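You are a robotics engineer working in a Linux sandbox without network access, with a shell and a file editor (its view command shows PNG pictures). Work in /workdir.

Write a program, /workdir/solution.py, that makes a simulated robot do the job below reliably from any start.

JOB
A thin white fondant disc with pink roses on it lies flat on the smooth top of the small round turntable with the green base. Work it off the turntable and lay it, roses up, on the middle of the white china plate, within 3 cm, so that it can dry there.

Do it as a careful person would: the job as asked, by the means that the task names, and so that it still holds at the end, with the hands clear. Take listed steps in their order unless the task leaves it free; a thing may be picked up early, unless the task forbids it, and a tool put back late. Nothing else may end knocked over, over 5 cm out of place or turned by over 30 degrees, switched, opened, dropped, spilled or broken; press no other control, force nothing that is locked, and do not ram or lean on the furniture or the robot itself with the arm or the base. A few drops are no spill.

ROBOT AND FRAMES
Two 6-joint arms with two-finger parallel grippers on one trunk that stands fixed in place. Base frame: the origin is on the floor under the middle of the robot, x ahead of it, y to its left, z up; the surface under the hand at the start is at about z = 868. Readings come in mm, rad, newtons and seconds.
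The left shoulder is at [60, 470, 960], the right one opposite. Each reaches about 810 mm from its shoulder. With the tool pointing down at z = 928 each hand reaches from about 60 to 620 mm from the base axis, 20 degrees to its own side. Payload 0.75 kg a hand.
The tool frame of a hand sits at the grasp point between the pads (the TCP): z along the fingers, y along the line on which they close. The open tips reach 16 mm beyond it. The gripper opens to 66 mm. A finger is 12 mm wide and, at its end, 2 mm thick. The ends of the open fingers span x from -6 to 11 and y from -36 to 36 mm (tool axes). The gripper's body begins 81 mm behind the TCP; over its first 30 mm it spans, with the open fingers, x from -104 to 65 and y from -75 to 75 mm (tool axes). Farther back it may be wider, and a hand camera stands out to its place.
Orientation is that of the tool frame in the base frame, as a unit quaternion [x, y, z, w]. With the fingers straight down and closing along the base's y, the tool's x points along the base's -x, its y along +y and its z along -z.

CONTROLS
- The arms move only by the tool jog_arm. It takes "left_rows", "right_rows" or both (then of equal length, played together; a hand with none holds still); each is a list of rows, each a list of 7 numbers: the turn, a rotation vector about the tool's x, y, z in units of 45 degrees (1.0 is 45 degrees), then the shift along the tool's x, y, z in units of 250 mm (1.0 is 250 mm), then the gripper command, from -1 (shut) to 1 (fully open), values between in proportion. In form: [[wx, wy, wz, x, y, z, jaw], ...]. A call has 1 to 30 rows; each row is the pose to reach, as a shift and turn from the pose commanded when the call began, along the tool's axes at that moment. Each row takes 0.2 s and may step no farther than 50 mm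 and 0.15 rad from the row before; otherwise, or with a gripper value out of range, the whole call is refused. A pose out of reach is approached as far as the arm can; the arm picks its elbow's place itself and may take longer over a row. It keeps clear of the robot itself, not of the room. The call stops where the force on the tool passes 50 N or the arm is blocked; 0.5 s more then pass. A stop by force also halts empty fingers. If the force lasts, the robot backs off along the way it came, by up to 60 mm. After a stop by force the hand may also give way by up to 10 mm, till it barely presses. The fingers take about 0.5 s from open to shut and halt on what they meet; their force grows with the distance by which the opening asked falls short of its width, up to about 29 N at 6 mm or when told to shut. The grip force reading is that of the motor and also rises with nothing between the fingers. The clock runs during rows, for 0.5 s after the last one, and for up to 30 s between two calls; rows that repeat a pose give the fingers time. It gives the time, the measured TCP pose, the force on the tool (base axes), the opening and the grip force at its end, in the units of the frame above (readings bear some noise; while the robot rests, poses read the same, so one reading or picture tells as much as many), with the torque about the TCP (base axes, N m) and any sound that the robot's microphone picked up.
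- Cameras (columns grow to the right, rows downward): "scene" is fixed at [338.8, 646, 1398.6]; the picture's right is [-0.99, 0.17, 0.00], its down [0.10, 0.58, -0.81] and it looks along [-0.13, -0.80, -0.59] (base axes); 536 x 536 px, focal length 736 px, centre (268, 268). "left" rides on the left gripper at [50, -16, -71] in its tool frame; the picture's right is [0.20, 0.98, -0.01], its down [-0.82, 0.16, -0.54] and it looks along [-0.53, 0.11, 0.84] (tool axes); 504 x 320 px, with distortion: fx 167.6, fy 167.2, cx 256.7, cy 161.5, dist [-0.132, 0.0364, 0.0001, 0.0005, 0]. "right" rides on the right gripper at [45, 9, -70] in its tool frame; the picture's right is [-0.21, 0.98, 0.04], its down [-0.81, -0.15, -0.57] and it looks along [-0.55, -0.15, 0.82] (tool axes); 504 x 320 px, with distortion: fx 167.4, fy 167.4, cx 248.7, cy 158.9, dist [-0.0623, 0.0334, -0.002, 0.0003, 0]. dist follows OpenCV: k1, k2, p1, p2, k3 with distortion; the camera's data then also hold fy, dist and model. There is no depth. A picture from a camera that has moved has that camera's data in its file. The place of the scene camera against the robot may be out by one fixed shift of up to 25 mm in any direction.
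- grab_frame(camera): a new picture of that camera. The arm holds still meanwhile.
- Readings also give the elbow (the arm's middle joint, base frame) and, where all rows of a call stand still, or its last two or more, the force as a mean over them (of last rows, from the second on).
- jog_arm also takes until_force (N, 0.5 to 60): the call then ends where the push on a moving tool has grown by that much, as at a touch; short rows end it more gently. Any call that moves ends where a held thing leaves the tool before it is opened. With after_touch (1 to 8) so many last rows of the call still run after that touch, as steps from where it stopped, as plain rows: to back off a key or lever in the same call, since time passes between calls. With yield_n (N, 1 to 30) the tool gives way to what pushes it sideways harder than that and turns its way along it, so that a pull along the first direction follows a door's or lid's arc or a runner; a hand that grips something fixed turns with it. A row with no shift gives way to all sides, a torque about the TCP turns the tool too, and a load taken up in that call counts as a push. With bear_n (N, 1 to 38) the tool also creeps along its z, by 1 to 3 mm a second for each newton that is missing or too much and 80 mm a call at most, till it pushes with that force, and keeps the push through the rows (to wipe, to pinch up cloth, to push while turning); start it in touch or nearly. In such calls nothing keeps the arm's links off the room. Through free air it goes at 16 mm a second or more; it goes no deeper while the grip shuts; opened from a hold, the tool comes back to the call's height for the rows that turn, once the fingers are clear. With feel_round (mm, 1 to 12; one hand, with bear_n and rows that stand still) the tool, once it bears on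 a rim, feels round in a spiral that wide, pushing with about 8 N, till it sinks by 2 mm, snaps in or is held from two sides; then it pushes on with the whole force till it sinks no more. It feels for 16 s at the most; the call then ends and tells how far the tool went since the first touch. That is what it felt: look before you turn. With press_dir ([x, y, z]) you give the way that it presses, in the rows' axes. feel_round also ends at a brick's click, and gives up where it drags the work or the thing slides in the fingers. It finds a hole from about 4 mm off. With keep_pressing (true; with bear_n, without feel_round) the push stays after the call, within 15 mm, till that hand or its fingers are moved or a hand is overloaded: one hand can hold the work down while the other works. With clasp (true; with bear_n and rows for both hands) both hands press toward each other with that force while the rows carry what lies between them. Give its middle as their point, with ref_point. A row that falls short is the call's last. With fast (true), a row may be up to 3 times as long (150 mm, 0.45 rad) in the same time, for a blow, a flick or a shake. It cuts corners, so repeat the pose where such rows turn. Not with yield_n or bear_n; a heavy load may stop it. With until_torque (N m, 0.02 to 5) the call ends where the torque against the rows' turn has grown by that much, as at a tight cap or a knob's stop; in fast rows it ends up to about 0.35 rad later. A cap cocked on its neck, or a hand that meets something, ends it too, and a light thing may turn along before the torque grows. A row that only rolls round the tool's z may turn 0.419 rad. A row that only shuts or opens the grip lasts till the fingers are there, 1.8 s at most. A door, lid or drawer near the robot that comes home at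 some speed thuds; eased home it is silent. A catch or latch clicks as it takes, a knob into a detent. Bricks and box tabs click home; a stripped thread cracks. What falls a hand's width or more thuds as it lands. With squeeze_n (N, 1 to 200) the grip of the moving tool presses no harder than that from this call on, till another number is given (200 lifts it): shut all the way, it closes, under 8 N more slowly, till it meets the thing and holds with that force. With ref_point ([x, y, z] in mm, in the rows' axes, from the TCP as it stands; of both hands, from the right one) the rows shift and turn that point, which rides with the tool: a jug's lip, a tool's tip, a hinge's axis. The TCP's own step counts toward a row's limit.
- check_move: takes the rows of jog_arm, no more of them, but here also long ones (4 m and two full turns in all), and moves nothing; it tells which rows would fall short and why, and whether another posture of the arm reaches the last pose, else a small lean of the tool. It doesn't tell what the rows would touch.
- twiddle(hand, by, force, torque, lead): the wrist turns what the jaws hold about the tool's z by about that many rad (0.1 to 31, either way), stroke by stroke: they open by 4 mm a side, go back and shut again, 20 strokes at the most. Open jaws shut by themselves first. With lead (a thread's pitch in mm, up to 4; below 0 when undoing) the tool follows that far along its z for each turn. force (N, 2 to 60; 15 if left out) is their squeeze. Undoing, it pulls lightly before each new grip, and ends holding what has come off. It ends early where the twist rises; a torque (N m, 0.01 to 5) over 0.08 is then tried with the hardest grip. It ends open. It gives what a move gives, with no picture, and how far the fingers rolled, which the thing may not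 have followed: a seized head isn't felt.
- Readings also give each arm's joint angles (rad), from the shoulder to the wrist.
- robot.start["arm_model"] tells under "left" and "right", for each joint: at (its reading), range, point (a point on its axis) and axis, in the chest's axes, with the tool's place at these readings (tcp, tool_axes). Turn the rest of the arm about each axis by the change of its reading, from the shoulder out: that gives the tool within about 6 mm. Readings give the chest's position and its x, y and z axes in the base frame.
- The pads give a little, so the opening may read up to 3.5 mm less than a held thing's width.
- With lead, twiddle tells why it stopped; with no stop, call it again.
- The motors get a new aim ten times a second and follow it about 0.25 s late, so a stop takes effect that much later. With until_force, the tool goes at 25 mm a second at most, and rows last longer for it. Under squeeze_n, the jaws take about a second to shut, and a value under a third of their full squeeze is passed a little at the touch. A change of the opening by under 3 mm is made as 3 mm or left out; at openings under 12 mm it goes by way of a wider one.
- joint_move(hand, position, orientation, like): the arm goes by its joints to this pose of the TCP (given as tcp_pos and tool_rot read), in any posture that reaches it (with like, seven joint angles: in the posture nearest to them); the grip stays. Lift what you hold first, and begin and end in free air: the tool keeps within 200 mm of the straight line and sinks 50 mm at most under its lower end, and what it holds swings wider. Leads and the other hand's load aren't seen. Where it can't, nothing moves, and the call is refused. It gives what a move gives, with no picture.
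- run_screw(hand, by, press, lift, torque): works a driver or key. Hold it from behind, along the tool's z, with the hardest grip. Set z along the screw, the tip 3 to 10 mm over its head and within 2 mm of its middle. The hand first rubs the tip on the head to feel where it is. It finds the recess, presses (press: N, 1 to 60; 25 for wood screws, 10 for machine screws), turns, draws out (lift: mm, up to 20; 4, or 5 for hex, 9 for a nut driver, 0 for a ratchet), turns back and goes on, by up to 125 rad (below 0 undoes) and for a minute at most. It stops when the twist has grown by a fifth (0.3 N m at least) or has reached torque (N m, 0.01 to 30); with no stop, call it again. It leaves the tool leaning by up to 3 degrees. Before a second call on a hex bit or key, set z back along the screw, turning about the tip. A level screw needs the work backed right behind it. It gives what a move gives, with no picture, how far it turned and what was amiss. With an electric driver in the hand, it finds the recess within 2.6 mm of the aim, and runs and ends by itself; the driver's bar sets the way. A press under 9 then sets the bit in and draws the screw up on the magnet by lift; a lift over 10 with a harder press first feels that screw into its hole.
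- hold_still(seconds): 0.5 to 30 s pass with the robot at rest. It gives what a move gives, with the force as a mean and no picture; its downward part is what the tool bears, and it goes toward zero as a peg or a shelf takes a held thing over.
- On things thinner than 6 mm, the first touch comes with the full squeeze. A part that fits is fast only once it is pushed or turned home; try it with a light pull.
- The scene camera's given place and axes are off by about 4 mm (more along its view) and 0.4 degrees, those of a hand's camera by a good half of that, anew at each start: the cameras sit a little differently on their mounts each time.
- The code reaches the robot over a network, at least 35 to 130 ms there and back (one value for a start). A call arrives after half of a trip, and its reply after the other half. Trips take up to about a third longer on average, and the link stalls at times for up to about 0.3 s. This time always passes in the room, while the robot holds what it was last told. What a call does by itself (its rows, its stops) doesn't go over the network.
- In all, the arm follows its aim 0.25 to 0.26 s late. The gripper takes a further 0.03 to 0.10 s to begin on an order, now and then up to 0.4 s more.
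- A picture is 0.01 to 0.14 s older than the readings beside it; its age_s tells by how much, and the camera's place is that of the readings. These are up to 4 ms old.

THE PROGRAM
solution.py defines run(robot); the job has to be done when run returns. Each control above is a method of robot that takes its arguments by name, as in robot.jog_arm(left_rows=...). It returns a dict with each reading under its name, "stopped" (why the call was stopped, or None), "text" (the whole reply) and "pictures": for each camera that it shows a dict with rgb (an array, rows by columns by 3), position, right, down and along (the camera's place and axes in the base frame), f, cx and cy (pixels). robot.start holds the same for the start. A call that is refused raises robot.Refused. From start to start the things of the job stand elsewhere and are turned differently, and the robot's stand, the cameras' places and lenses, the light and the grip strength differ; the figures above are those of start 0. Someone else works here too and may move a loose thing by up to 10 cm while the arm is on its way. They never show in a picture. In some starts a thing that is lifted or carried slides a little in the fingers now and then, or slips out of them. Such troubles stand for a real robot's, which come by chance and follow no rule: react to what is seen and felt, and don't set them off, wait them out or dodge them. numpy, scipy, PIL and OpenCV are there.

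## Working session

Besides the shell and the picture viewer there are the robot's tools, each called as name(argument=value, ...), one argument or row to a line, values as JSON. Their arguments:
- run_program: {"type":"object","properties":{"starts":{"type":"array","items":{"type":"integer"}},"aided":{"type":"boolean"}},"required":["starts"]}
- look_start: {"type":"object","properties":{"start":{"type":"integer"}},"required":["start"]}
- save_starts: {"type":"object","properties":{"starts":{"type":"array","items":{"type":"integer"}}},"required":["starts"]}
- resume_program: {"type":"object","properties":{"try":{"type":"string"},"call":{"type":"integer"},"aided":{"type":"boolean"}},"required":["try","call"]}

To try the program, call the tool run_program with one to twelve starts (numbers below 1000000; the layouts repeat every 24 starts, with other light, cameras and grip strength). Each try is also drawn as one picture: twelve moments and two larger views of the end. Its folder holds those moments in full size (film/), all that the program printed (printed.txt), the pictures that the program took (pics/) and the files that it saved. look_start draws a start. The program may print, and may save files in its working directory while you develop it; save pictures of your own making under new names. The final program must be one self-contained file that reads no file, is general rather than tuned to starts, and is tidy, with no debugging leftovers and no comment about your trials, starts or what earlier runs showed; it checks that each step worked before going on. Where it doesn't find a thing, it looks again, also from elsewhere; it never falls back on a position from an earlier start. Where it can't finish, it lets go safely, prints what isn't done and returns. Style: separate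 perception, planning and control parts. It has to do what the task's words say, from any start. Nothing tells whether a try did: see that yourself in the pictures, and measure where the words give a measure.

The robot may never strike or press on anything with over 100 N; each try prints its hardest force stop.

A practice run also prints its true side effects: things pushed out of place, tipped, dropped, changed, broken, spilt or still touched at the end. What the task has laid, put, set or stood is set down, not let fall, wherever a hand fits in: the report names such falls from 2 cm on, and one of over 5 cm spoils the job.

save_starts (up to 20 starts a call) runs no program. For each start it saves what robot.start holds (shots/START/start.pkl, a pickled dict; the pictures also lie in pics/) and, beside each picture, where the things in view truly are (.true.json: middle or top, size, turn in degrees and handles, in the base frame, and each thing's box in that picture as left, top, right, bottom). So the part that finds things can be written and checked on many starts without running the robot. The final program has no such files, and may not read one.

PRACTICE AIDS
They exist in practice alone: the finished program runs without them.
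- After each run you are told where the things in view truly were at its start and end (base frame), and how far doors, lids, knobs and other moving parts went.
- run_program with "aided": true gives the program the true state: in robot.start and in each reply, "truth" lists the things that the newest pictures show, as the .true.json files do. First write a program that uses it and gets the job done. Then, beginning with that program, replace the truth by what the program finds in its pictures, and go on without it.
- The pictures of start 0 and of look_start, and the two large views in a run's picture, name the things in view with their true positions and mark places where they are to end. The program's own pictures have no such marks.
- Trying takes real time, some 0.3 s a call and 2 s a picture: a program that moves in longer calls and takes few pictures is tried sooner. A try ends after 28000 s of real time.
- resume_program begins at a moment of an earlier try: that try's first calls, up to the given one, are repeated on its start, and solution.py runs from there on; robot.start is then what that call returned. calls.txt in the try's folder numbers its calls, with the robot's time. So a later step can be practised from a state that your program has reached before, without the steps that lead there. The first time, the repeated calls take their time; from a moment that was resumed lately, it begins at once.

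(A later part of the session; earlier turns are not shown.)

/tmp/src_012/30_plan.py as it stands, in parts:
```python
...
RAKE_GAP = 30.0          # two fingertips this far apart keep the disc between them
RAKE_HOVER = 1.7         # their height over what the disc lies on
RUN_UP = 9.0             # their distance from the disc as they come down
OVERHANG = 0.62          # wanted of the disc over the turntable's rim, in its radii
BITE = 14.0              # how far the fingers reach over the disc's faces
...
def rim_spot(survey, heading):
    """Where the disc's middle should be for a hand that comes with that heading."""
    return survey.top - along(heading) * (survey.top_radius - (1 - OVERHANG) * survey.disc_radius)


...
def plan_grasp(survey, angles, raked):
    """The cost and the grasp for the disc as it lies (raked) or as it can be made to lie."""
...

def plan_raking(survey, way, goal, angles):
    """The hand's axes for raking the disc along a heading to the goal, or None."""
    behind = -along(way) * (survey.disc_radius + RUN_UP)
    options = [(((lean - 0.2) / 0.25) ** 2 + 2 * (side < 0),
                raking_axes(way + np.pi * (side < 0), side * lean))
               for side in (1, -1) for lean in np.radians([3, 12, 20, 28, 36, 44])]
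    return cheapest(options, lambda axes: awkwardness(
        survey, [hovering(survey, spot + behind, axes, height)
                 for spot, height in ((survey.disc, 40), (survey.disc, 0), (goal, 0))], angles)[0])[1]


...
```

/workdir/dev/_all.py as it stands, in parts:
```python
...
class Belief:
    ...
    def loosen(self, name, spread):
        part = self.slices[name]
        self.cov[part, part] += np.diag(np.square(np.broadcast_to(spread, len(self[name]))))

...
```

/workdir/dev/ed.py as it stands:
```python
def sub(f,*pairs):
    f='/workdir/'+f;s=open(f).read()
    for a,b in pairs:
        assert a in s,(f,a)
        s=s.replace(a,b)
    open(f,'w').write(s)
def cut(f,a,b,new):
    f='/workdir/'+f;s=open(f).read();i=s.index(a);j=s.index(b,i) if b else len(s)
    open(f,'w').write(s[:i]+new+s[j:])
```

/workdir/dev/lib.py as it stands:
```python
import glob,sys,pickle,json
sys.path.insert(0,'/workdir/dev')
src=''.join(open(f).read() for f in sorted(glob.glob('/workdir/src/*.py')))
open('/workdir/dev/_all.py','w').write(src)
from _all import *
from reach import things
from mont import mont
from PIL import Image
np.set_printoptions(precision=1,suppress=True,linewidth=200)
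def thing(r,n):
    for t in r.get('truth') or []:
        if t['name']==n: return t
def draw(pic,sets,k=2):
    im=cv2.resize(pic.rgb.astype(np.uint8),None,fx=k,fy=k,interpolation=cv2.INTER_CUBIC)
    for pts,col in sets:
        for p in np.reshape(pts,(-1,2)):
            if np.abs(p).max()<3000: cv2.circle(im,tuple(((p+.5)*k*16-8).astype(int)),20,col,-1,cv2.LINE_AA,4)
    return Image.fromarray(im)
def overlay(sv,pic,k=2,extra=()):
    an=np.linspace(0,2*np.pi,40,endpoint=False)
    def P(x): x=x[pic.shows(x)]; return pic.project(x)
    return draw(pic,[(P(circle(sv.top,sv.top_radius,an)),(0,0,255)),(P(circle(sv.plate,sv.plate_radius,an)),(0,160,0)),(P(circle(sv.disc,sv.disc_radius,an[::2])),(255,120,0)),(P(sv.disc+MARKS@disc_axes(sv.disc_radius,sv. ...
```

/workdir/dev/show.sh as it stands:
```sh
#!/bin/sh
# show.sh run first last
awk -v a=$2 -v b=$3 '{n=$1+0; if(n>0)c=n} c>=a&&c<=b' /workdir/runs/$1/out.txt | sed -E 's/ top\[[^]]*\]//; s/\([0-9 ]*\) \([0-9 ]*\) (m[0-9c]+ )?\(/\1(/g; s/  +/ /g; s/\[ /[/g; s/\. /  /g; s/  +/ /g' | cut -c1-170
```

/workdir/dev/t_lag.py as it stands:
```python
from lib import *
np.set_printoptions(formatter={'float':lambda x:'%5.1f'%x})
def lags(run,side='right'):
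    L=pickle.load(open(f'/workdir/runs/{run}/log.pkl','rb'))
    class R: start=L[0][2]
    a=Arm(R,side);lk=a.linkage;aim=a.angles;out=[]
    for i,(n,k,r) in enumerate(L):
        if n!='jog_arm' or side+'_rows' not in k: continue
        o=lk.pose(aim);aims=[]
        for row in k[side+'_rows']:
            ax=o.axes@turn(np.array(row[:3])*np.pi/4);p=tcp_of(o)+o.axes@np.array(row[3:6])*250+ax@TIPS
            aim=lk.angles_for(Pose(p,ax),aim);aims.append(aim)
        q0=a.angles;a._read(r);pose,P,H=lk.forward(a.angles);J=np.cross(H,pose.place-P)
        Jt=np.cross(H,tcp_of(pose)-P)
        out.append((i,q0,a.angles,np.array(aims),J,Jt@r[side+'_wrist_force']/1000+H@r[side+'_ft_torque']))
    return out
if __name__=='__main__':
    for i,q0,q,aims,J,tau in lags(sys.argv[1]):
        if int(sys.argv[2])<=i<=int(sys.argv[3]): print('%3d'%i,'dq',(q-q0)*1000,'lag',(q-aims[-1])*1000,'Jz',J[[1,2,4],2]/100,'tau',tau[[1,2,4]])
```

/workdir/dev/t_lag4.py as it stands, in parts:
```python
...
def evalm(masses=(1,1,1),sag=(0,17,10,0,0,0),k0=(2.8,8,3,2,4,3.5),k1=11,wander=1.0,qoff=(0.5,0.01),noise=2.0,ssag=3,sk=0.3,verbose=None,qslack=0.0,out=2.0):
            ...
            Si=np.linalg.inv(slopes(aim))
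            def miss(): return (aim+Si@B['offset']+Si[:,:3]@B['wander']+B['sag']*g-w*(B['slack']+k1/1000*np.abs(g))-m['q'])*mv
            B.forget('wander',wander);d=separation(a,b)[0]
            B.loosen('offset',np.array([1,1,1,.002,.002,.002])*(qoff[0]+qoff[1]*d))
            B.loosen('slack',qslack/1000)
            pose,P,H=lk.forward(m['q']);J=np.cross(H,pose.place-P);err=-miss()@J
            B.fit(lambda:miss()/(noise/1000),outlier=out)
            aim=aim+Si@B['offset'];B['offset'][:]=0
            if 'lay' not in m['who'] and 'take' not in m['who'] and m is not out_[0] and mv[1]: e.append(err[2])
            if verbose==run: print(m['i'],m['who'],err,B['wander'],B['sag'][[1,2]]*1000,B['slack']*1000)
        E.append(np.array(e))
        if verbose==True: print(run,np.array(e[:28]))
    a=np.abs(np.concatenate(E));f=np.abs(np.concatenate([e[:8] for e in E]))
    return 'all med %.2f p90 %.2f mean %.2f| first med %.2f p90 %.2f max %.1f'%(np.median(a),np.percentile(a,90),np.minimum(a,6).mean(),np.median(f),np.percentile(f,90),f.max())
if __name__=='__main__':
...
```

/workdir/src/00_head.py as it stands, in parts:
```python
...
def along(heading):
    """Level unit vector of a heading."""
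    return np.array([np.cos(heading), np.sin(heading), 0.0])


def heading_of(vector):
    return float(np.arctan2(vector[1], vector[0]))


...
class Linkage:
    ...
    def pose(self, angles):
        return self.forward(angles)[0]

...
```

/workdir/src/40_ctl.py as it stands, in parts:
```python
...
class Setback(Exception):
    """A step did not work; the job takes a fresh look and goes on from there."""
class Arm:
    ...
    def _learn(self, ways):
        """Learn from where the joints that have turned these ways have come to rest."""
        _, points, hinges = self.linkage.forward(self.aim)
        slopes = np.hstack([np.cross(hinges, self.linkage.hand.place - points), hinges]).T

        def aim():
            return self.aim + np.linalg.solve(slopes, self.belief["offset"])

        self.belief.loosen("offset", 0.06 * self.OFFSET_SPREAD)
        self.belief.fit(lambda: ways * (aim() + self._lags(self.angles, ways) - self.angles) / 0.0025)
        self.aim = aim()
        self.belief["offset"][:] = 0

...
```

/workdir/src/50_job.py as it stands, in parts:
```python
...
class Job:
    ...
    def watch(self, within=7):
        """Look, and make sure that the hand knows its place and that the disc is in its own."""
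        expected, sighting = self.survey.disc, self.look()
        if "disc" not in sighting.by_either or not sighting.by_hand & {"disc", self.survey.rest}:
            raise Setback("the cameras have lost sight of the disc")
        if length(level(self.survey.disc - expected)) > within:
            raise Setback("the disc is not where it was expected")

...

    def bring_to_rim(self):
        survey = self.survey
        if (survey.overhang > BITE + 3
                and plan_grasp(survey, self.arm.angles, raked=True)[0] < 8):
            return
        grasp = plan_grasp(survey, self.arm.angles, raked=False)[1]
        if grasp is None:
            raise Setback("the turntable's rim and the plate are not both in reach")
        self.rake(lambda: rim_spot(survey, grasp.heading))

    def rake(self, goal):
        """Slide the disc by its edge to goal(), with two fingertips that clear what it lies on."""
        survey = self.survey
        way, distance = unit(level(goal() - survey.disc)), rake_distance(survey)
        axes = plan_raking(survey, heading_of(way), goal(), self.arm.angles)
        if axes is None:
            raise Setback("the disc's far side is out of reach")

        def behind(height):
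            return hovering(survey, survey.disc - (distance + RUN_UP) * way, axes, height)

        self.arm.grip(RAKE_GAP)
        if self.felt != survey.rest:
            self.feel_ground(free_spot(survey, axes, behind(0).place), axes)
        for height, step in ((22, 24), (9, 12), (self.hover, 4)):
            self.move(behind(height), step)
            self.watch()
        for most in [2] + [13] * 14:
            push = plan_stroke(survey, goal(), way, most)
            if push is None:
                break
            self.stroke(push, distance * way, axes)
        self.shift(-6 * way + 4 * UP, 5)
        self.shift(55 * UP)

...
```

```bash
cd /workdir/dev && export OMP_NUM_THREADS=1 && ./show.sh 013_start5 10 70 | grep -v look; python3 t_lag.py 013_start5 0 70 | cut -c1-130; ./show.sh 013_start4 10 62 | cut -c1-120
```

```text
 11 move k_around/reach [19.1 25.9 58.3] err [1.1 -2 0.8] gap 66.1
 plan_grasp {'raked': False} (1.93, (14, 27, -1, 1))
 plan_raking {} (array([-7.2, -3.6, -5.9]), array([5.2, 2.6, -8.1]))
 14 grip 30.0 -> 30.1 0.0
 15 move ke/feel_ground [47.7 -24.3 26.8] err [0.6 -0.4 -1.4] gap 30.1
 18 move ke/feel_ground [46.4 -24 10.8] err [0.2 -1.1 0.5] gap 30.1
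 27 move l_ground/shift [49.3 -22.1 23 ] err [0.3 -0.6 2 ] gap 30.1
 28 move ng_to_rim/rake [59.9 48.4 24.8] err [-0 -0.5 -2.4] gap 30.1
 31 move ng_to_rim/rake [60.3 48.5 11.8] err [-0.5 0.7 -3.2] gap 30.1
 34 move ng_to_rim/rake [60.4 48.5 4.5] err [-0.8 0 2.5] gap 30.1
 37 move rake/stroke [50.9 43.1 4.5] err [0.4 0.1 0.6] gap 30.1
 40 move rake/stroke [39.5 36.3 4.5] err [0.5 -0.9 1.4] gap 30.1
 43 move rake/stroke [27 30.1 4.5] err [-0.2 0.5 1.8] gap 30.1
 46 move rake/stroke [15.6 24.3 4.5] err [0.5 -0.7 1.5] gap 30.1
 49 move rake/stroke [4.2 18.6 4.5] err [0.4 -0.5 1.6] gap 30.1
 52 move rake/stroke [-7.5 12.7 4.5] err [2.4 0.2 1.4] gap 30.1
 55 move rake/stroke [-17.5 7.7 4.5] err [1.2 0.7 1.2] gap 30.1
 58 move rake/stroke [-28 2.4 4.5] err [0.5 -0 1.2] gap 30.1
 61 move rake/stroke [-31.9 0.4 4.5] err [0.2 0.2 1.5] gap 30.1
 64 move rake/shift [-26.2 3.3 10 ] err [-0.1 -0 0.5] gap 30.1
 65 move rake/shift [-26.3 3.3 65.6] err [2.3 -1.5 0.7] gap 30.1
 plan_grasp {'raked': True} (1.22, (14, 27, -1, 1))
 68 move take/reach [-93.4 -22.5 96.8] err [-0.2 0.3 -2.3] gap 30.1
 69 grip 34.0 -> 34.0 0.1
  4 dq [1641.2 288.1 -520.9 -480.9 -158.1 1570.1] lag [  5.8   4.7  19.0 -13.0  -2.2   3.1] Jz [ -5.1  -3.5  -0.7] tau [  2.2   5.
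  5 dq [ 38.0 121.9 -197.8 -34.1  62.9  -8.1] lag [  6.3   4.6  18.1  -9.1  -3.4   5.1] Jz [ -5.3  -3.4  -0.8] tau [  3.5   6.6   
  8 dq [-85.8 109.2  37.0  61.2 -152.3  18.4] lag [  7.5   4.3  16.5 -15.0   2.8   2.9] Jz [ -5.7  -3.6  -0.7] tau [  2.4   6.3   
 11 dq [-186.5 211.7 -315.7 394.2  96.2 -698.6] lag [  5.7   2.1  16.8 -18.9  -4.5   1.1] Jz [ -6.1  -3.6  -0.8] tau [  4.2   6.1 
 14 dq [  0.7   3.8  -7.7  -2.4   4.8   2.0] lag [  6.3   5.9   9.1 -21.3   0.3   3.1] Jz [ -6.1  -3.6  -0.8] tau [  1.6   3.1   3
 15 dq [-87.1 -312.8 733.8 -39.0 -626.8  29.0] lag [  6.4  46.5  -6.2 -17.5   7.6   6.9] Jz [ -6.0  -4.2  -1.2] tau [ -1.0  -6.3  
 18 dq [ -1.0  -3.2  57.4  -3.5 -57.5  14.2] lag [  5.0  45.4  -6.7 -17.1  10.6   3.7] Jz [ -6.0  -4.1  -1.2] tau [ -1.0  -6.2  -4
 21 dq [  0.5   6.2  21.0  -3.7 -40.1   0.6] lag [  4.5   3.3 -12.7 -16.1   0.5   0.3] Jz [ -6.1  -4.2  -1.2] tau [ -6.1  -6.7  -2
 24 dq [  0.6   0.9   1.5  -2.8  -8.9   4.1] lag [  5.0   2.2 -19.8 -17.6   2.1   2.5] Jz [ -6.1  -4.2  -1.2] tau [ -6.0  -6.4  -2
 27 dq [  0.8  -9.5 -57.3   0.9  65.6  -2.5] lag [  7.4  44.4   8.5 -27.0   2.9  17.2] Jz [ -6.1  -4.2  -1.2] tau [  4.8   3.1   0
 28 dq [ 93.6 267.4 -458.3 -45.9 219.2  74.0] lag [  1.6   7.4  13.9 -17.2  -0.9   2.6] Jz [ -6.6  -4.1  -1.1] tau [  2.9   6.7   
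 31 dq [  2.5  -0.5  45.5  -0.5 -44.4   9.7] lag [  3.7   6.7   5.3 -20.3  -1.9   8.0] Jz [ -6.6  -4.1  -1.1] tau [ -3.8  -3.8  -1
 34 dq [ -0.6  -1.3   5.6   1.2  -2.8  -0.3] lag [  7.0  49.7  -7.6 -20.0  14.9  10.8] Jz [ -6.6  -4.1  -1.1] tau [ -0.8  -4.9  -4
 37 dq [  3.3 -54.2 104.4  -6.7 -48.2   6.8] lag [  2.9  56.0 -15.1 -18.6  15.9   3.7] Jz [ -6.5  -4.1  -1.1] tau [ -1.3  -6.6  -5
 40 dq [  2.4 -70.4 122.2  -7.9 -52.9  11.1] lag [  1.1  51.7 -11.4 -18.2  12.9  -3.1] Jz [ -6.3  -4.1  -1.1] tau [ -0.8  -6.3  -4
 43 dq [ 11.5 -56.4  96.5 -16.7 -39.2  37.3] lag [  4.6  48.1  -8.0 -24.0   7.9  13.0] Jz [ -6.2  -4.1  -1.1] tau [ -1.7  -6.8  -4
 46 dq [  4.1 -52.4  88.0  -6.2 -35.2  13.0] lag [  1.2  43.7  -1.5 -18.6   2.0   7.0] Jz [ -6.1  -4.1  -1.1] tau [ -0.2  -6.0  -4
 49 dq [  8.9 -49.1  81.4 -13.2 -31.5  20.6] lag [  1.0  40.6   1.3 -16.1   0.0   3.0] Jz [ -6.0  -4.1  -1.1] tau [ -1.1  -6.1  -3
 52 dq [  9.2 -38.3  63.4 -20.9 -22.7  23.1] lag [  0.8  44.8  -6.0 -20.9   1.7   2.1] Jz [ -5.8  -4.1  -1.1] tau [ -0.5  -5.6  -3
 55 dq [ 11.4 -35.8  55.5 -16.4 -11.8  27.1] lag [  4.3  45.9  -9.9 -28.3   8.6  11.8] Jz [ -5.7  -4.1  -1.1] tau [ -0.5  -5.4  -3
 58 dq [  8.5 -44.2  69.5 -14.5 -26.4  23.7] lag [  4.5  40.6  -1.4 -32.3   1.4  18.1] Jz [ -5.6  -4.1  -1.1] tau [ -0.7  -5.6  -3
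 61 dq [  2.7 -12.2  16.1   2.6   1.8   2.0] lag [  4.7  41.3  -5.4 -27.8   3.3  12.6] Jz [ -5.6  -4.1  -1.1] tau [ -0.8  -5.8  -3
 64 dq [ -4.1  14.5 -36.6   8.0  18.0 -17.2] lag [  6.7   2.4  15.4 -27.6  -2.8  12.5] Jz [ -5.6  -4.1  -1.1] tau [  1.5   5.5   3
 65 dq [ -5.8 -15.3 -165.4  42.0 177.6 -67.9] lag [  4.0  46.2   3.9 -20.4   6.8   2.0] Jz [ -5.6  -4.1  -1.1] tau [  4.5   3.0   
 68 dq [282.5 -293.2 571.0 -954.8 -170.2 -447.6] lag [  4.1  40.2  -2.6 -12.6  11.4   9.5] Jz [ -4.7  -4.1  -0.1] tau [  1.2  -3.6
 69 dq [  1.7  -2.0   2.7  -6.8   2.0  -1.5] lag [  5.9  38.2   0.1 -19.4  13.5   7.9] Jz [ -4.7  -4.1  -0.1] tau [  2.0  -1.0  -1
 10 grip 30.0 -> 30.0 0.0
 11 move ke/feel_ground [29.7 -22.3 25 ] err [2.3 -0.3 3 ] gap 30.0
 13 look l_ground/watch dt top d [17.1 -3.3] oh-25.5 tip28.1 corr [-0.4 -0.2 1.2] | m5 (43 29 0) | m10 (0 36 45) TRUE d[
Setback: the disc is not where it was expected
 14 move back_off/shift [25.3 -22.4 58.5] err [-0.2 -0.3 -0.4] gap 30.0
 16 look find_disc dpt top d [17.1 -3.4] oh-25.4 tip58.2 corr [2.6 2.5 1.2] | m5 (42 36 0) | m10 (7 45 53) TRUE d[17 -4 
 17 move k_around/reach [-5.3 -3.4 104.4] err [-1.3 0.7 -0.2] gap 30.0
 19 look r>/look_around dpt top d [17 -3.5] oh-25.4 tip100.9 corr [-0.8 -0.6 -1.4] | m5 (35 40 0) | m8 (16 54 63) TRUE d
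 20 move k_around/reach [14.9 -3.5 58.7] err [-1 1.1 -5 ] gap 30.0
 22 look r>/look_around dpt top d [17.1 -3.4] oh-25.5 tip53.5 corr [0.1 -0.3 1.7] | m5 (34 33 0) | m10 (11 46 61) TRUE d
 plan_grasp {'raked': False} (1.35, (0, 27, -1, 1))
 plan_raking {} (array([-8.8, 0.4, -4.7]), array([4.7, -0.2, -8.8]))
 23 grip 30.0 -> 30.0 0.0
 24 move ke/feel_ground [61.5 -2.5 26.3] err [0.7 2.4 1.8] gap 30.0
 26 look l_ground/watch dt top d [17.1 -3.4] oh-25.6 tip26.8 corr [-0.9 -0.7 1.1] | mc (39 19 0) | m8 (0 35 29) TRUE d[1
 27 move ke/feel_ground [61.3 -2.2 10.3] err [1.1 -0.6 5.3] gap 30.0
 29 look l_ground/watch dt top d [17.1 -3.4] oh-25.6 tip13.7 corr [0.3 0.1 0.6] | (39 17 0) | m8 (0 33 28) TRUE d[17 -4 
 32 look l_ground/watch dt top d [17.1 -3.5] oh-25.6 tip-0.6 corr [-0 0 -0.] | (39 17 0) | m9 (0 19 20) TRUE d[17 -4 8.]
 35 look l_ground/watch dt top d [17.1 -3.5] oh-25.7 tip-0.6 corr [-0.3 -1.1 0.1] | (39 16 0) | m9 (0 19 20) TRUE d[17 -
 36 move l_ground/shift [62.4 -1.9 22.6] err [0.1 -1.3 -0.4] gap 30.0
 37 move ng_to_rim/rake [63.7 -5.5 24.3] err [0.2 0.7 0.2] gap 30.0
 39 look rake/watch dt top d [17.1 -3.5] oh-26.0 tip21.9 corr [-0.5 -0.6 -0.3] | (39 17 0) | m8 (0 33 28) TRUE d[17 -4 8
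 40 move ng_to_rim/rake [63.6 -5.4 11.3] err [0.1 -0.2 0.4] gap 30.0
 42 look rake/watch dt top d [17 -3.6] oh-26.0 tip9.7 corr [0.3 -0 0.3] | (39 16 0) | m8 (0 24 27) TRUE d[17 -4 8.] tilt
 43 move ng_to_rim/rake [63.6 -5.5 4 ] err [1.1 0.1 1.7] gap 30.0
 45 look rake/watch dt top d [17 -3.7] oh-26.0 tip3.2 corr [0 0 -0.1] | (38 15 0) | m8 (0 20 22) TRUE d[17 -4 8.] tilt 0
 46 move rake/stroke [52.5 -4.9 4 ] err [0.7 -0.3 -0.8] gap 30.0
 48 look stroke/watch dt top d [12.9 -2.7] oh-30.2 tip0.9 corr [-0.1 0.3 0.1] | (39 17 0) | m9 (0 20 26) TRUE d[13 -3 8.
 49 move rake/stroke [37.5 -4.3 4 ] err [0 0.7 -1.5] gap 30.0
 51 look stroke/watch dt top d [-3.1 -0.6] oh-40.2 tip0.2 corr [0.3 0.8 0.1] | (39 20 0) | m9 (0 20 26) TRUE d[-3 -1 8.]
 52 move rake/stroke [21.4 -3.6 4 ] err [-0.1 1 -0.1] gap 30.0
 54 look stroke/watch dt top d [-19.2 -0 ] oh-24.2 tip1.8 corr [-0.3 -0 0.2] | (38 23 0) | m9 (0 32 36) TRUE d[-18 -1 8.
 55 move rake/stroke [5.3 -2.9 4 ] err [0.3 -0.3 -0.8] gap 30.0
 57 look stroke/watch dpt top d [-34.5 -0.1] oh-8.9 tip0.4 corr [0.6 1.1 -0.6] | (36 27 0) | m9 (8 30 41) TRUE d[-34 -1 
 58 move rake/stroke [-10 -2.3 4 ] err [0.9 0.5 0.3] gap 30.0
 60 look stroke/watch dpt top d [-48.3 0.8] oh4.9 tip1.9 corr [0.4 0.2 -0.1] | (37 22 0) | m9 (10 30 38) TRUE d[-49 0 8.
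 61 move rake/stroke [-23.8 -1.7 4 ] err [-0.9 -0.4 -0 ] gap 30.0
```

```bash
cd /workdir/dev && export OMP_NUM_THREADS=1 && python3 mklag.py >/dev/null && python3 - <<'EOF'
from ed import *
sub('dev/t_lag4.py',("and mv[1]: e.append(err[2])","and mv[1]:\n                e.append(err[2])\n                if ('rake' in m['who'] and 'shift' not in m['who']) and d<25 and abs(pose.place[2]-lk.pose(m['q0']).place[2])<4: ST.append(err[2])"),
("    E=[]\n","    E=[];ST=[]\n"),("    return 'all med","    s=np.abs(ST)\n    return 'strokes n%d mean %.2f p90 %.2f bias %.2f|'%(len(s),np.minimum(s,4).mean(),np.percentile(s,90),np.median(ST))+'all med"))
from t_lag4 import *
base=dict(masses=(2,1.6,0),sag=(0,17,12,0,0,0),wander=0.01,qoff=(0.2,0),noise=2.5,sk=0.6)
for k in [{},dict(qoff=(0.5,0)),dict(qoff=(0.5,0),qslack=0.8),dict(qoff=(0.3,0),qslack=0.5),dict(qoff=(0.3,0),qslack=1),dict(qoff=(0.8,0),qslack=1.2),dict(noise=1.5),dict(noise=1.5,wander=1),dict(noise=1.2,wander=1,qslack=.4),dict(ssag=8),dict(masses=(3,1.2,0),sag=(0,17,16,0,0,0)),dict(k1=16,k0=(2.8,2,1,2,4,3.5),sk=1.5),dict(k1=16,k0=(2.8,2,1,2,4,3.5),sk=1.5,qoff=(0.4,0),qslack=.6)]:
    print(str(k).ljust(60)[:60],evalm(**{**base,**k}))
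EOF
```

```text
{}                                                           strokes n186 mean 0.69 p90 1.54 bias 0.19|all med 0.53 p90 2.05 mean 0.89| first med 0.54 p90 2.29 max 5.3
{'qoff': (0.5, 0)}                                           strokes n186 mean 0.70 p90 1.40 bias 0.31|all med 0.59 p90 1.90 mean 0.90| first med 0.62 p90 2.00 max 5.3
{'qoff': (0.5, 0), 'qslack': 0.8}                            strokes n186 mean 0.66 p90 1.45 bias 0.21|all med 0.63 p90 2.03 mean 0.95| first med 0.61 p90 2.17 max 5.5
{'qoff': (0.3, 0), 'qslack': 0.5}                            strokes n186 mean 0.68 p90 1.53 bias 0.24|all med 0.62 p90 2.12 mean 0.94| first med 0.55 p90 2.24 max 5.7
{'qoff': (0.3, 0), 'qslack': 1}                              strokes n186 mean 0.67 p90 1.43 bias 0.19|all med 0.68 p90 2.25 mean 1.02| first med 0.66 p90 2.22 max 6.0
{'qoff': (0.8, 0), 'qslack': 1.2}                            strokes n186 mean 0.64 p90 1.33 bias 0.18|all med 0.62 p90 2.04 mean 0.94| first med 0.58 p90 2.04 max 5.5
{'noise': 1.5}                                               strokes n186 mean 0.70 p90 1.46 bias 0.24|all med 0.55 p90 2.06 mean 0.92| first med 0.63 p90 2.35 max 5.3
{'noise': 1.5, 'wander': 1}                                  strokes n186 mean 0.66 p90 1.43 bias 0.20|all med 0.53 p90 1.83 mean 0.83| first med 0.61 p90 2.13 max 5.5
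{'noise': 1.2, 'wander': 1, 'qslack': 0.4}                   strokes n186 mean 0.64 p90 1.33 bias 0.08|all med 0.56 p90 1.88 mean 0.86| first med 0.64 p90 2.10 max 5.5
{'ssag': 8}                                                  strokes n186 mean 0.70 p90 1.53 bias 0.19|all med 0.55 p90 2.08 mean 0.92| first med 0.62 p90 2.28 max 5.2
{'masses': (3, 1.2, 0), 'sag': (0, 17, 16, 0, 0, 0)}         strokes n186 mean 0.71 p90 1.64 bias 0.19|all med 0.57 p90 2.10 mean 0.91| first med 0.70 p90 2.21 max 5.4
{'k1': 16, 'k0': (2.8, 2, 1, 2, 4, 3.5), 'sk': 1.5}          strokes n186 mean 0.69 p90 1.59 bias 0.10|all med 0.57 p90 2.13 mean 0.92| first med 0.55 p90 2.31 max 5.5
{'k1': 16, 'k0': (2.8, 2, 1, 2, 4, 3.5), 'sk': 1.5, 'qoff':  strokes n186 mean 0.67 p90 1.43 bias 0.16|all med 0.63 p90 2.26 mean 0.96| first med 0.64 p90 2.29 max 5.8
```

```bash
cd /workdir/dev && python3 - <<'EOF'
import re,glob,numpy as np
for f in sorted(glob.glob('/workdir/runs/01[0-3]_*/out.txt')):
    segs=[];cur=[]
    for l in open(f):
        m=re.search(r'(rake|stroke)/watch.*TRUE d\[\s*([-\d.]+)\s+([-\d.]+).*spin ([-\d.]+)',l)
        if m: cur.append([float(m[2]),float(m[3]),float(m[4])])
        elif 'look' in l and cur: segs.append(np.array(cur));cur=[]
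    for s in segs:
        a=(s[:-1,0]*s[1:,1]-s[:-1,1]*s[1:,0]).sum()
        if abs(a)>400: print(f.split('/')[-2],s[0,:2],s[-1,:2],'area %d spin %.1f  per1000 %.1f'%(a,s[-1,2]-s[0,2],(s[-1,2]-s[0,2])/a*1000))
EOF
```

```text
011_start12 [-2. 15.] [-50.  42.] area 721 spin 1.3  per1000 1.8
011_start15 [ 3. 24.] [-48. -37.] area 1076 spin 2.7  per1000 2.5
011_start8 [-15.  19.] [-67. -16.] area 1901 spin 24.4  per1000 12.8
012_start0 [-38.   7.] [-70.   0.] area 462 spin 3.5  per1000 7.6
012_start10 [20. 32.] [-63. -25.] area 1379 spin 13.0  per1000 9.4
012_start5 [  2. -20.] [-36.  -3.] area -779 spin -0.3  per1000 0.4
012_start6 [-21.  20.] [-66.   9.] area 1142 spin 3.1  per1000 2.7
012_start7 [13. 22.] [-66.   0.] area 1200 spin 0.6  per1000 0.5
012_start8 [-15.  19.] [-71.  -7.] area 1369 spin 16.0  per1000 11.7
013_start11 [ 7. 21.] [-65. -17.] area 1367 spin 8.2  per1000 6.0
013_start13 [ 5. 10.] [-60.   1.] area 651 spin 0.7  per1000 1.1
013_start16 [14. 34.] [-73.  -2.] area 2268 spin 17.8  per1000 7.8
013_start17 [ 15. -15.] [-66.  -7.] area -1187 spin -13.1  per1000 11.0
013_start5 [20. 28.] [-66. -17.] area 1349 spin 6.5  per1000 4.8
013_start9 [-13. -31.] [-66.  -4.] area -2046 spin -10.6  per1000 5.2
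```

```bash
cd /workdir/dev && export OMP_NUM_THREADS=1 && python3 - <<'EOF'
from ed import *
sub('src/40_ctl.py',('''        self.belief.loosen("offset", 0.06 * self.OFFSET_SPREAD)
''','''        self.belief.loosen("offset", 0.11 * self.OFFSET_SPREAD)
        self.belief.loosen("slack", 0.0004)
'''),('/ 0.0025)','/ 0.0022)'))
sub('src/30_plan.py',('RAKE_HOVER = 1.7 ','RAKE_HOVER = 1.5 '),
('''OVERHANG = 0.62 ''','''OFF_AXIS = 18.0          # a push that passes farther from the turntable's axis spins it
OVERHANG = 0.62 '''),
('''def plan_raking(survey, way, goal, angles):
    """The hand's axes for raking the disc along a heading to the goal, or None."""
''','''def plan_raking(survey, goal, angles):
    """The hand's axes for raking the disc to the goal, or None."""
    way = heading_of(goal - survey.disc)
'''))
cut('src/50_job.py','    def bring_to_rim','    def rake','''    def bring_to_rim(self):
        """Rake the disc till it overhangs; by way of the middle where that keeps the top still."""
        survey = self.survey
        if survey.overhang > BITE + 3 and plan_grasp(survey, self.arm.angles, raked=True)[0] < 8:
            return
        grasp = plan_grasp(survey, self.arm.angles, raked=False)[1]
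        if grasp is None:
            raise Setback("the turntable's rim and the plate are not both in reach")
        off_axis = abs((survey.disc - survey.top) @ along(grasp.heading + np.pi / 2))
        if off_axis > OFF_AXIS and plan_raking(survey, survey.top, self.arm.angles) is not None:
            self.rake(lambda: survey.top)
        self.rake(lambda: rim_spot(survey, grasp.heading))

''')
sub('src/50_job.py',('plan_raking(survey, heading_of(way), goal(), self.arm.angles)','plan_raking(survey, goal(), self.arm.angles)'))
EOF
./build.sh dev
```

```text
(no output)
```

run_program(
  starts=[16,18,20,21,22,23,8,9],
  aided=true,
)

```text
start 16: the program ran to its end; ended at 133 s after 116 calls; force stops 0; side effects: none; picture: runs/014_start16/film.png
truly, at the start (base frame, mm): pink rose topper middle [410.0, -192.0, 956.0], turned -98.0 degrees; side plate middle [408.0, 40.0, 913.0], turned -44.0 degrees; turntable plate middle [391.0, -226.0, 948.0], turned to -0.0 degrees (shut 0.0, open 360.0); icing turntable middle [391.0, -226.0, 922.0], turned -94.0 degrees; green liner brush middle [578.0, -353.0, 907.0], turned 179.0 degrees; orange wash brush middle [580.0, -397.0, 907.0], turned 175.0 degrees; purple paintbrush middle [625.0, -105.0, 907.0], turned -61.0 degrees; pink dusting brush middle [582.0, -442.0, 907.0], turned 171.0 degrees; part-painted topper middle [643.0, -35.0, 905.0], turned -94.0 degrees; plain topper middle [702.0, -122.0, 905.0], turned -97.0 degrees; gold dust pan middle [732.0, -269.0, 909.0], turned -120.0 degrees; yellow lid middle [759.0, -183.0, 938.0], turned -85.0 degrees; gel colour pot middle [759.0, -183.0, 922.0], turned -85.0 degrees
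truly, at the end (base frame, mm): pink rose topper middle [474.0, 114.0, 912.0], turned -70.0 degrees; side plate middle [469.0, 114.0, 913.0], turned -45.0 degrees; part-painted topper middle [643.0, -35.0, 905.0], turned -94.0 degrees; purple paintbrush middle [625.0, -105.0, 907.0], turned -61.0 degrees; turntable plate middle [390.0, -226.0, 948.0], turned to -17.4 degrees (shut 0.0, open 360.0); paint palette middle [710.0, 87.0, 910.0], turned -94.0 degrees; icing turntable middle [390.0, -226.0, 922.0], turned -94.0 degrees; fondant lump middle [619.0, 323.0, 914.0]; plain topper middle [702.0, -122.0, 905.0], turned -97.0 degrees; pink lid middle [754.0, -38.0, 938.0], turned -145.0 degrees; gel colour pot middle [754.0, -38.0, 922.0], turned -145.0 degrees; stick dish middle [728.0, 265.0, 907.0], turned -54.0 degrees; green lid middle [779.0, -112.0, 938.0], turned -133.0 degrees; gel colour pot middle [779.0, -112.0, 922.0], turned -133.0 degrees; white lid middle [823.0, -27.0, 938.0], turned -80.0 degrees; gel colour pot middle [823.0, -27.0, 922.0], turned -80.0 degrees
truly, parts that move: turntable plate turns from 0 (shut) to 360 (open) degrees: -0 at the start, -17.4 to -0 on the way, -17.4 at the end
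The disc lies on the middle of the plate.

start 18: the program ran to its end; ended at 148 s after 141 calls; force stops 0; side effects: none; picture: runs/014_start18/film.png
truly, at the start (base frame, mm): pink rose topper middle [417.0, -168.0, 1033.0], turned -90.0 degrees; side plate middle [475.0, 121.0, 985.0], turned -63.0 degrees; turntable plate middle [434.0, -149.0, 1024.0], turned to -0.0 degrees (shut 0.0, open 360.0); icing turntable middle [434.0, -149.0, 995.0], turned -95.0 degrees; green liner brush middle [639.0, -292.0, 977.0], turned 178.0 degrees; orange wash brush middle [640.0, -341.0, 977.0], turned 174.0 degrees; washing-up liquid middle [621.0, 313.0, 1100.0], turned -42.0 degrees; pink dusting brush middle [642.0, -390.0, 977.0], turned 170.0 degrees; part-painted topper middle [670.0, 110.0, 976.0], turned -77.0 degrees; purple paintbrush middle [694.0, -18.0, 977.0], turned -62.0 degrees
truly, at the end (base frame, mm): pink rose topper middle [477.0, 122.0, 983.0], turned -46.0 degrees; side plate middle [475.0, 121.0, 985.0], turned -63.0 degrees; turntable plate middle [434.0, -149.0, 1024.0], turned to -0.9 degrees (shut 0.0, open 360.0); icing turntable middle [434.0, -149.0, 995.0], turned -95.0 degrees; part-painted topper middle [670.0, 110.0, 976.0], turned -77.0 degrees; washing-up liquid middle [621.0, 313.0, 1100.0], turned -42.0 degrees; purple paintbrush middle [694.0, -18.0, 977.0], turned -62.0 degrees; plain topper middle [755.0, 4.0, 976.0], turned -94.0 degrees; paint palette middle [799.0, 211.0, 982.0], turned -112.0 degrees; green liner brush middle [639.0, -292.0, 977.0], turned 178.0 degrees; pink lid middle [862.0, 0.0, 1011.0], turned -69.0 degrees
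truly, parts that move: turntable plate turns from 0 (shut) to 360 (open) degrees: -0 at the start, -1 to 0.6 on the way, -0.9 at the end
Setback: the disc did not go along with the fingertips
Setback: the disc did not go along with the fingertips
Setback: a pose is out of the arm's reach
The disc lies on the middle of the plate.

start 20: the program ran to its end; ended at 100 s after 86 calls; force stops 0; side effects: none; picture: runs/014_start20/film.png
truly, at the start (base frame, mm): pink rose topper middle [409.0, -110.0, 805.0], turned 122.0 degrees; side plate middle [405.0, 98.0, 768.0], turned 60.0 degrees; turntable plate middle [421.0, -128.0, 798.0], turned to 0.0 degrees (shut 0.0, open 360.0); icing turntable middle [421.0, -128.0, 776.0], turned -96.0 degrees; part-painted topper middle [609.0, 102.0, 761.0], turned -138.0 degrees; green liner brush middle [597.0, -256.0, 762.0], turned 177.0 degrees; orange wash brush middle [597.0, -299.0, 762.0], turned 173.0 degrees; pink dusting brush middle [598.0, -342.0, 762.0], turned 169.0 degrees; fondant lump middle [661.0, 394.0, 769.0]; paint palette middle [737.0, 179.0, 765.0], turned -71.0 degrees
truly, at the end (base frame, mm): pink rose topper middle [409.0, 97.0, 766.0], turned 171.0 degrees; side plate middle [405.0, 98.0, 768.0], turned 60.0 degrees; turntable plate middle [421.0, -128.0, 798.0], turned to 4.1 degrees (shut 0.0, open 360.0); icing turntable middle [421.0, -128.0, 776.0], turned -96.0 degrees; part-painted topper middle [609.0, 102.0, 761.0], turned -138.0 degrees; purple paintbrush middle [651.0, -20.0, 762.0], turned -63.0 degrees; green liner brush middle [597.0, -256.0, 762.0], turned 177.0 degrees; paint palette middle [737.0, 179.0, 765.0], turned -71.0 degrees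; orange wash brush middle [597.0, -299.0, 762.0], turned 173.0 degrees
truly, parts that move: turntable plate turns from 0 (shut) to 360 (open) degrees: 0 at the start, 0 to 4.1 on the way, 4.1 at the end
The disc lies on the middle of the plate.

start 21: the program ran to its end; ended at 107 s after 98 calls; force stops 0; side effects: none; picture: runs/014_start21/film.png
truly, at the start (base frame, mm): pink rose topper middle [409.0, -130.0, 918.0], turned 167.0 degrees; side plate middle [401.0, 113.0, 876.0], turned 20.0 degrees; turntable plate middle [384.0, -140.0, 911.0], turned to 0.0 degrees (shut 0.0, open 360.0); icing turntable middle [384.0, -140.0, 885.0], turned -91.0 degrees; green liner brush middle [574.0, -254.0, 870.0], turned -178.0 degrees; orange wash brush middle [579.0, -297.0, 870.0], turned 178.0 degrees; purple paintbrush middle [607.0, -8.0, 869.0], turned -58.0 degrees; pink dusting brush middle [583.0, -341.0, 869.0], turned 174.0 degrees; part-painted topper middle [595.0, 89.0, 868.0], turned -91.0 degrees; plain topper middle [637.0, 23.0, 868.0], turned -91.0 degrees; gold dust pan middle [713.0, -189.0, 872.0], turned -97.0 degrees; yellow lid middle [737.0, -64.0, 900.0], turned -56.0 degrees
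truly, at the end (base frame, mm): pink rose topper middle [404.0, 108.0, 874.0], turned 171.0 degrees; side plate middle [401.0, 113.0, 876.0], turned 20.0 degrees; turntable plate middle [384.0, -139.0, 911.0], turned to 2.0 degrees (shut 0.0, open 360.0); icing turntable middle [384.0, -139.0, 885.0], turned -91.0 degrees; part-painted topper middle [595.0, 89.0, 868.0], turned -91.0 degrees; purple paintbrush middle [607.0, -8.0, 869.0], turned -58.0 degrees; plain topper middle [637.0, 23.0, 868.0], turned -91.0 degrees; paint palette middle [684.0, 198.0, 873.0], turned -104.0 degrees; pink lid middle [723.0, 37.0, 900.0], turned -70.0 degrees; gel colour pot middle [723.0, 37.0, 884.0], turned -70.0 degrees; green liner brush middle [574.0, -254.0, 870.0], turned -178.0 degrees; fondant lump middle [578.0, 413.0, 876.0]; yellow lid middle [737.0, -64.0, 900.0], turned -56.0 degrees; gel colour pot middle [737.0, -64.0, 884.0], turned -56.0 degrees; white lid middle [780.0, 75.0, 900.0], turned -93.0 degrees; gel colour pot middle [780.0, 75.0, 884.0], turned -93.0 degrees
truly, parts that move: turntable plate turns from 0 (shut) to 360 (open) degrees: 0 at the start, 0 to 4 on the way, 2 at the end
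The disc lies on the middle of the plate.

start 22: the program ran to its end; ended at 120 s after 118 calls; force stops 0; side effects: none; picture: runs/014_start22/film.png
truly, at the start (base frame, mm): pink rose topper middle [436.0, -114.0, 878.0], turned 32.0 degrees; side plate middle [467.0, 92.0, 836.0], turned 36.0 degrees; turntable plate middle [431.0, -133.0, 870.0], turned to 0.0 degrees (shut 0.0, open 360.0); icing turntable middle [431.0, -133.0, 845.0], turned -97.0 degrees; washing-up liquid middle [634.0, 231.0, 935.0], turned -121.0 degrees; part-painted topper middle [633.0, 89.0, 828.0], turned -83.0 degrees; purple paintbrush middle [661.0, -28.0, 830.0], turned -64.0 degrees; green liner brush middle [604.0, -263.0, 830.0], turned 176.0 degrees; orange wash brush middle [604.0, -306.0, 830.0], turned 172.0 degrees; plain topper middle [740.0, -7.0, 828.0], turned -130.0 degrees
truly, at the end (base frame, mm): pink rose topper middle [471.0, 91.0, 834.0], turned 44.0 degrees; side plate middle [467.0, 92.0, 836.0], turned 36.0 degrees; turntable plate middle [431.0, -133.0, 870.0], turned to 7.4 degrees (shut 0.0, open 360.0); icing turntable middle [431.0, -133.0, 845.0], turned -97.0 degrees; part-painted topper middle [633.0, 89.0, 828.0], turned -83.0 degrees; purple paintbrush middle [661.0, -28.0, 830.0], turned -64.0 degrees; washing-up liquid middle [634.0, 231.0, 935.0], turned -121.0 degrees; plain topper middle [740.0, -7.0, 828.0], turned -130.0 degrees; green liner brush middle [604.0, -263.0, 830.0], turned 176.0 degrees; paint palette middle [771.0, 175.0, 833.0], turned -90.0 degrees; gold dust pan middle [751.0, -149.0, 833.0], turned -62.0 degrees; pink lid middle [815.0, -13.0, 859.0], turned -93.0 degrees; orange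 wash brush middle [604.0, -306.0, 830.0], turned 172.0 degrees; white lid middle [824.0, 45.0, 859.0], turned -45.0 degrees; gel colour pot middle [815.0, -13.0, 844.0], turned -93.0 degrees; gel colour pot middle [824.0, 45.0, 844.0], turned -45.0 degrees
truly, parts that move: turntable plate turns from 0 (shut) to 360 (open) degrees: 0 at the start, -0.4 to 7.4 on the way, 7.4 at the end
Setback: the disc did not go along with the fingertips
The disc lies on the middle of the plate.

start 23: the program ran to its end; ended at 129 s after 110 calls; force stops 0; side effects: none; picture: runs/014_start23/film.png
truly, at the start (base frame, mm): pink rose topper middle [543.0, -288.0, 942.0], turned -109.0 degrees; side plate middle [494.0, 65.0, 895.0], turned 89.0 degrees; turntable plate middle [548.0, -265.0, 934.0], turned to 0.0 degrees (shut 0.0, open 360.0); icing turntable middle [548.0, -265.0, 906.0], turned -84.0 degrees; washing-up liquid middle [598.0, -466.0, 1000.0], turned -117.0 degrees
truly, at the end (base frame, mm): pink rose topper middle [496.0, 64.0, 894.0], turned -96.0 degrees; side plate middle [494.0, 65.0, 895.0], turned 89.0 degrees; turntable plate middle [548.0, -265.0, 934.0], turned to -0.5 degrees (shut 0.0, open 360.0); icing turntable middle [548.0, -265.0, 906.0], turned -84.0 degrees; part-painted topper middle [751.0, 11.0, 887.0], turned -84.0 degrees; purple paintbrush middle [775.0, -93.0, 889.0], turned -51.0 degrees; plain topper middle [830.0, -25.0, 887.0], turned -50.0 degrees; paint palette middle [823.0, 149.0, 893.0], turned -89.0 degrees; fondant lump middle [691.0, 363.0, 897.0]
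truly, parts that move: turntable plate turns from 0 (shut) to 360 (open) degrees: 0 at the start, -0.6 to 0.4 on the way, -0.5 at the end
Setback: the disc is not where it was expected
The disc lies on the middle of the plate.

start 8: the program ran to its end; ended at 140 s after 118 calls; force stops 0; side effects: none; picture: runs/014_start8/film.png
truly, at the start (base frame, mm): pink rose topper middle [429.0, 368.0, 1016.0], turned -71.0 degrees; side plate middle [456.0, 674.0, 972.0], turned -73.0 degrees
truly, at the end (base frame, mm): pink rose topper middle [458.0, 674.0, 970.0], turned -68.0 degrees; side plate middle [456.0, 674.0, 972.0], turned -73.0 degrees; part-painted topper middle [630.0, 635.0, 963.0], turned -60.0 degrees; turntable plate middle [444.0, 349.0, 1008.0], turned to -0.6 degrees (shut 0.0, open 360.0); icing turntable middle [444.0, 349.0, 981.0], turned -87.0 degrees; purple paintbrush middle [679.0, 512.0, 965.0], turned -53.0 degrees; washing-up liquid middle [622.0, 392.0, 1086.0], turned -28.0 degrees; fondant lump middle [614.0, 973.0, 972.0]; paint palette middle [773.0, 704.0, 969.0], turned -62.0 degrees; plain topper middle [751.0, 535.0, 963.0], turned -51.0 degrees
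truly, parts that move: turntable plate turns from 0 (shut) to 360 (open) degrees: 0 at the start, -0.6 to 0.4 on the way, -0.6 at the end
The disc lies on the middle of the plate.

start 9: the program ran to its end; ended at 114 s after 103 calls; force stops 0; side effects: none; picture: runs/014_start9/film.png
truly, at the start (base frame, mm): pink rose topper middle [367.0, -111.0, 918.0], turned -61.0 degrees; side plate middle [414.0, 166.0, 879.0], turned 19.0 degrees; turntable plate middle [382.0, -81.0, 911.0], turned to 0.0 degrees (shut 0.0, open 360.0); icing turntable middle [382.0, -81.0, 887.0], turned -93.0 degrees; green liner brush middle [590.0, -217.0, 873.0], turned 180.0 degrees; orange wash brush middle [593.0, -266.0, 873.0], turned 176.0 degrees; part-painted topper middle [620.0, 172.0, 871.0], turned -82.0 degrees; purple paintbrush middle [637.0, 56.0, 873.0], turned -60.0 degrees; washing-up liquid middle [591.0, 399.0, 983.0], turned -75.0 degrees; gold dust pan middle [704.0, -137.0, 875.0], turned -140.0 degrees; plain topper middle [705.0, 111.0, 871.0], turned -78.0 degrees
truly, at the end (base frame, mm): pink rose topper middle [418.0, 163.0, 877.0], turned -28.0 degrees; side plate middle [414.0, 166.0, 879.0], turned 19.0 degrees; turntable plate middle [382.0, -81.0, 911.0], turned to 3.9 degrees (shut 0.0, open 360.0); icing turntable middle [382.0, -81.0, 887.0], turned -93.0 degrees; part-painted topper middle [620.0, 172.0, 871.0], turned -82.0 degrees; purple paintbrush middle [637.0, 56.0, 873.0], turned -60.0 degrees; plain topper middle [705.0, 111.0, 871.0], turned -78.0 degrees; washing-up liquid middle [591.0, 399.0, 983.0], turned -75.0 degrees; green liner brush middle [590.0, -217.0, 873.0], turned 180.0 degrees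; paint palette middle [736.0, 267.0, 876.0], turned -90.0 degrees; gold dust pan middle [704.0, -137.0, 875.0], turned -140.0 degrees; pink lid middle [799.0, 111.0, 903.0], turned -90.0 degrees; gel colour pot middle [799.0, 111.0, 887.0], turned -90.0 degrees; orange wash brush middle [593.0, -266.0, 873.0], turned 176.0 degrees
truly, parts that move: turntable plate turns from 0 (shut) to 360 (open) degrees: 0 at the start, 0 to 3.9 on the way, 3.9 at the end
Setback: the disc is not where it was expected
The disc lies on the middle of the plate.
```

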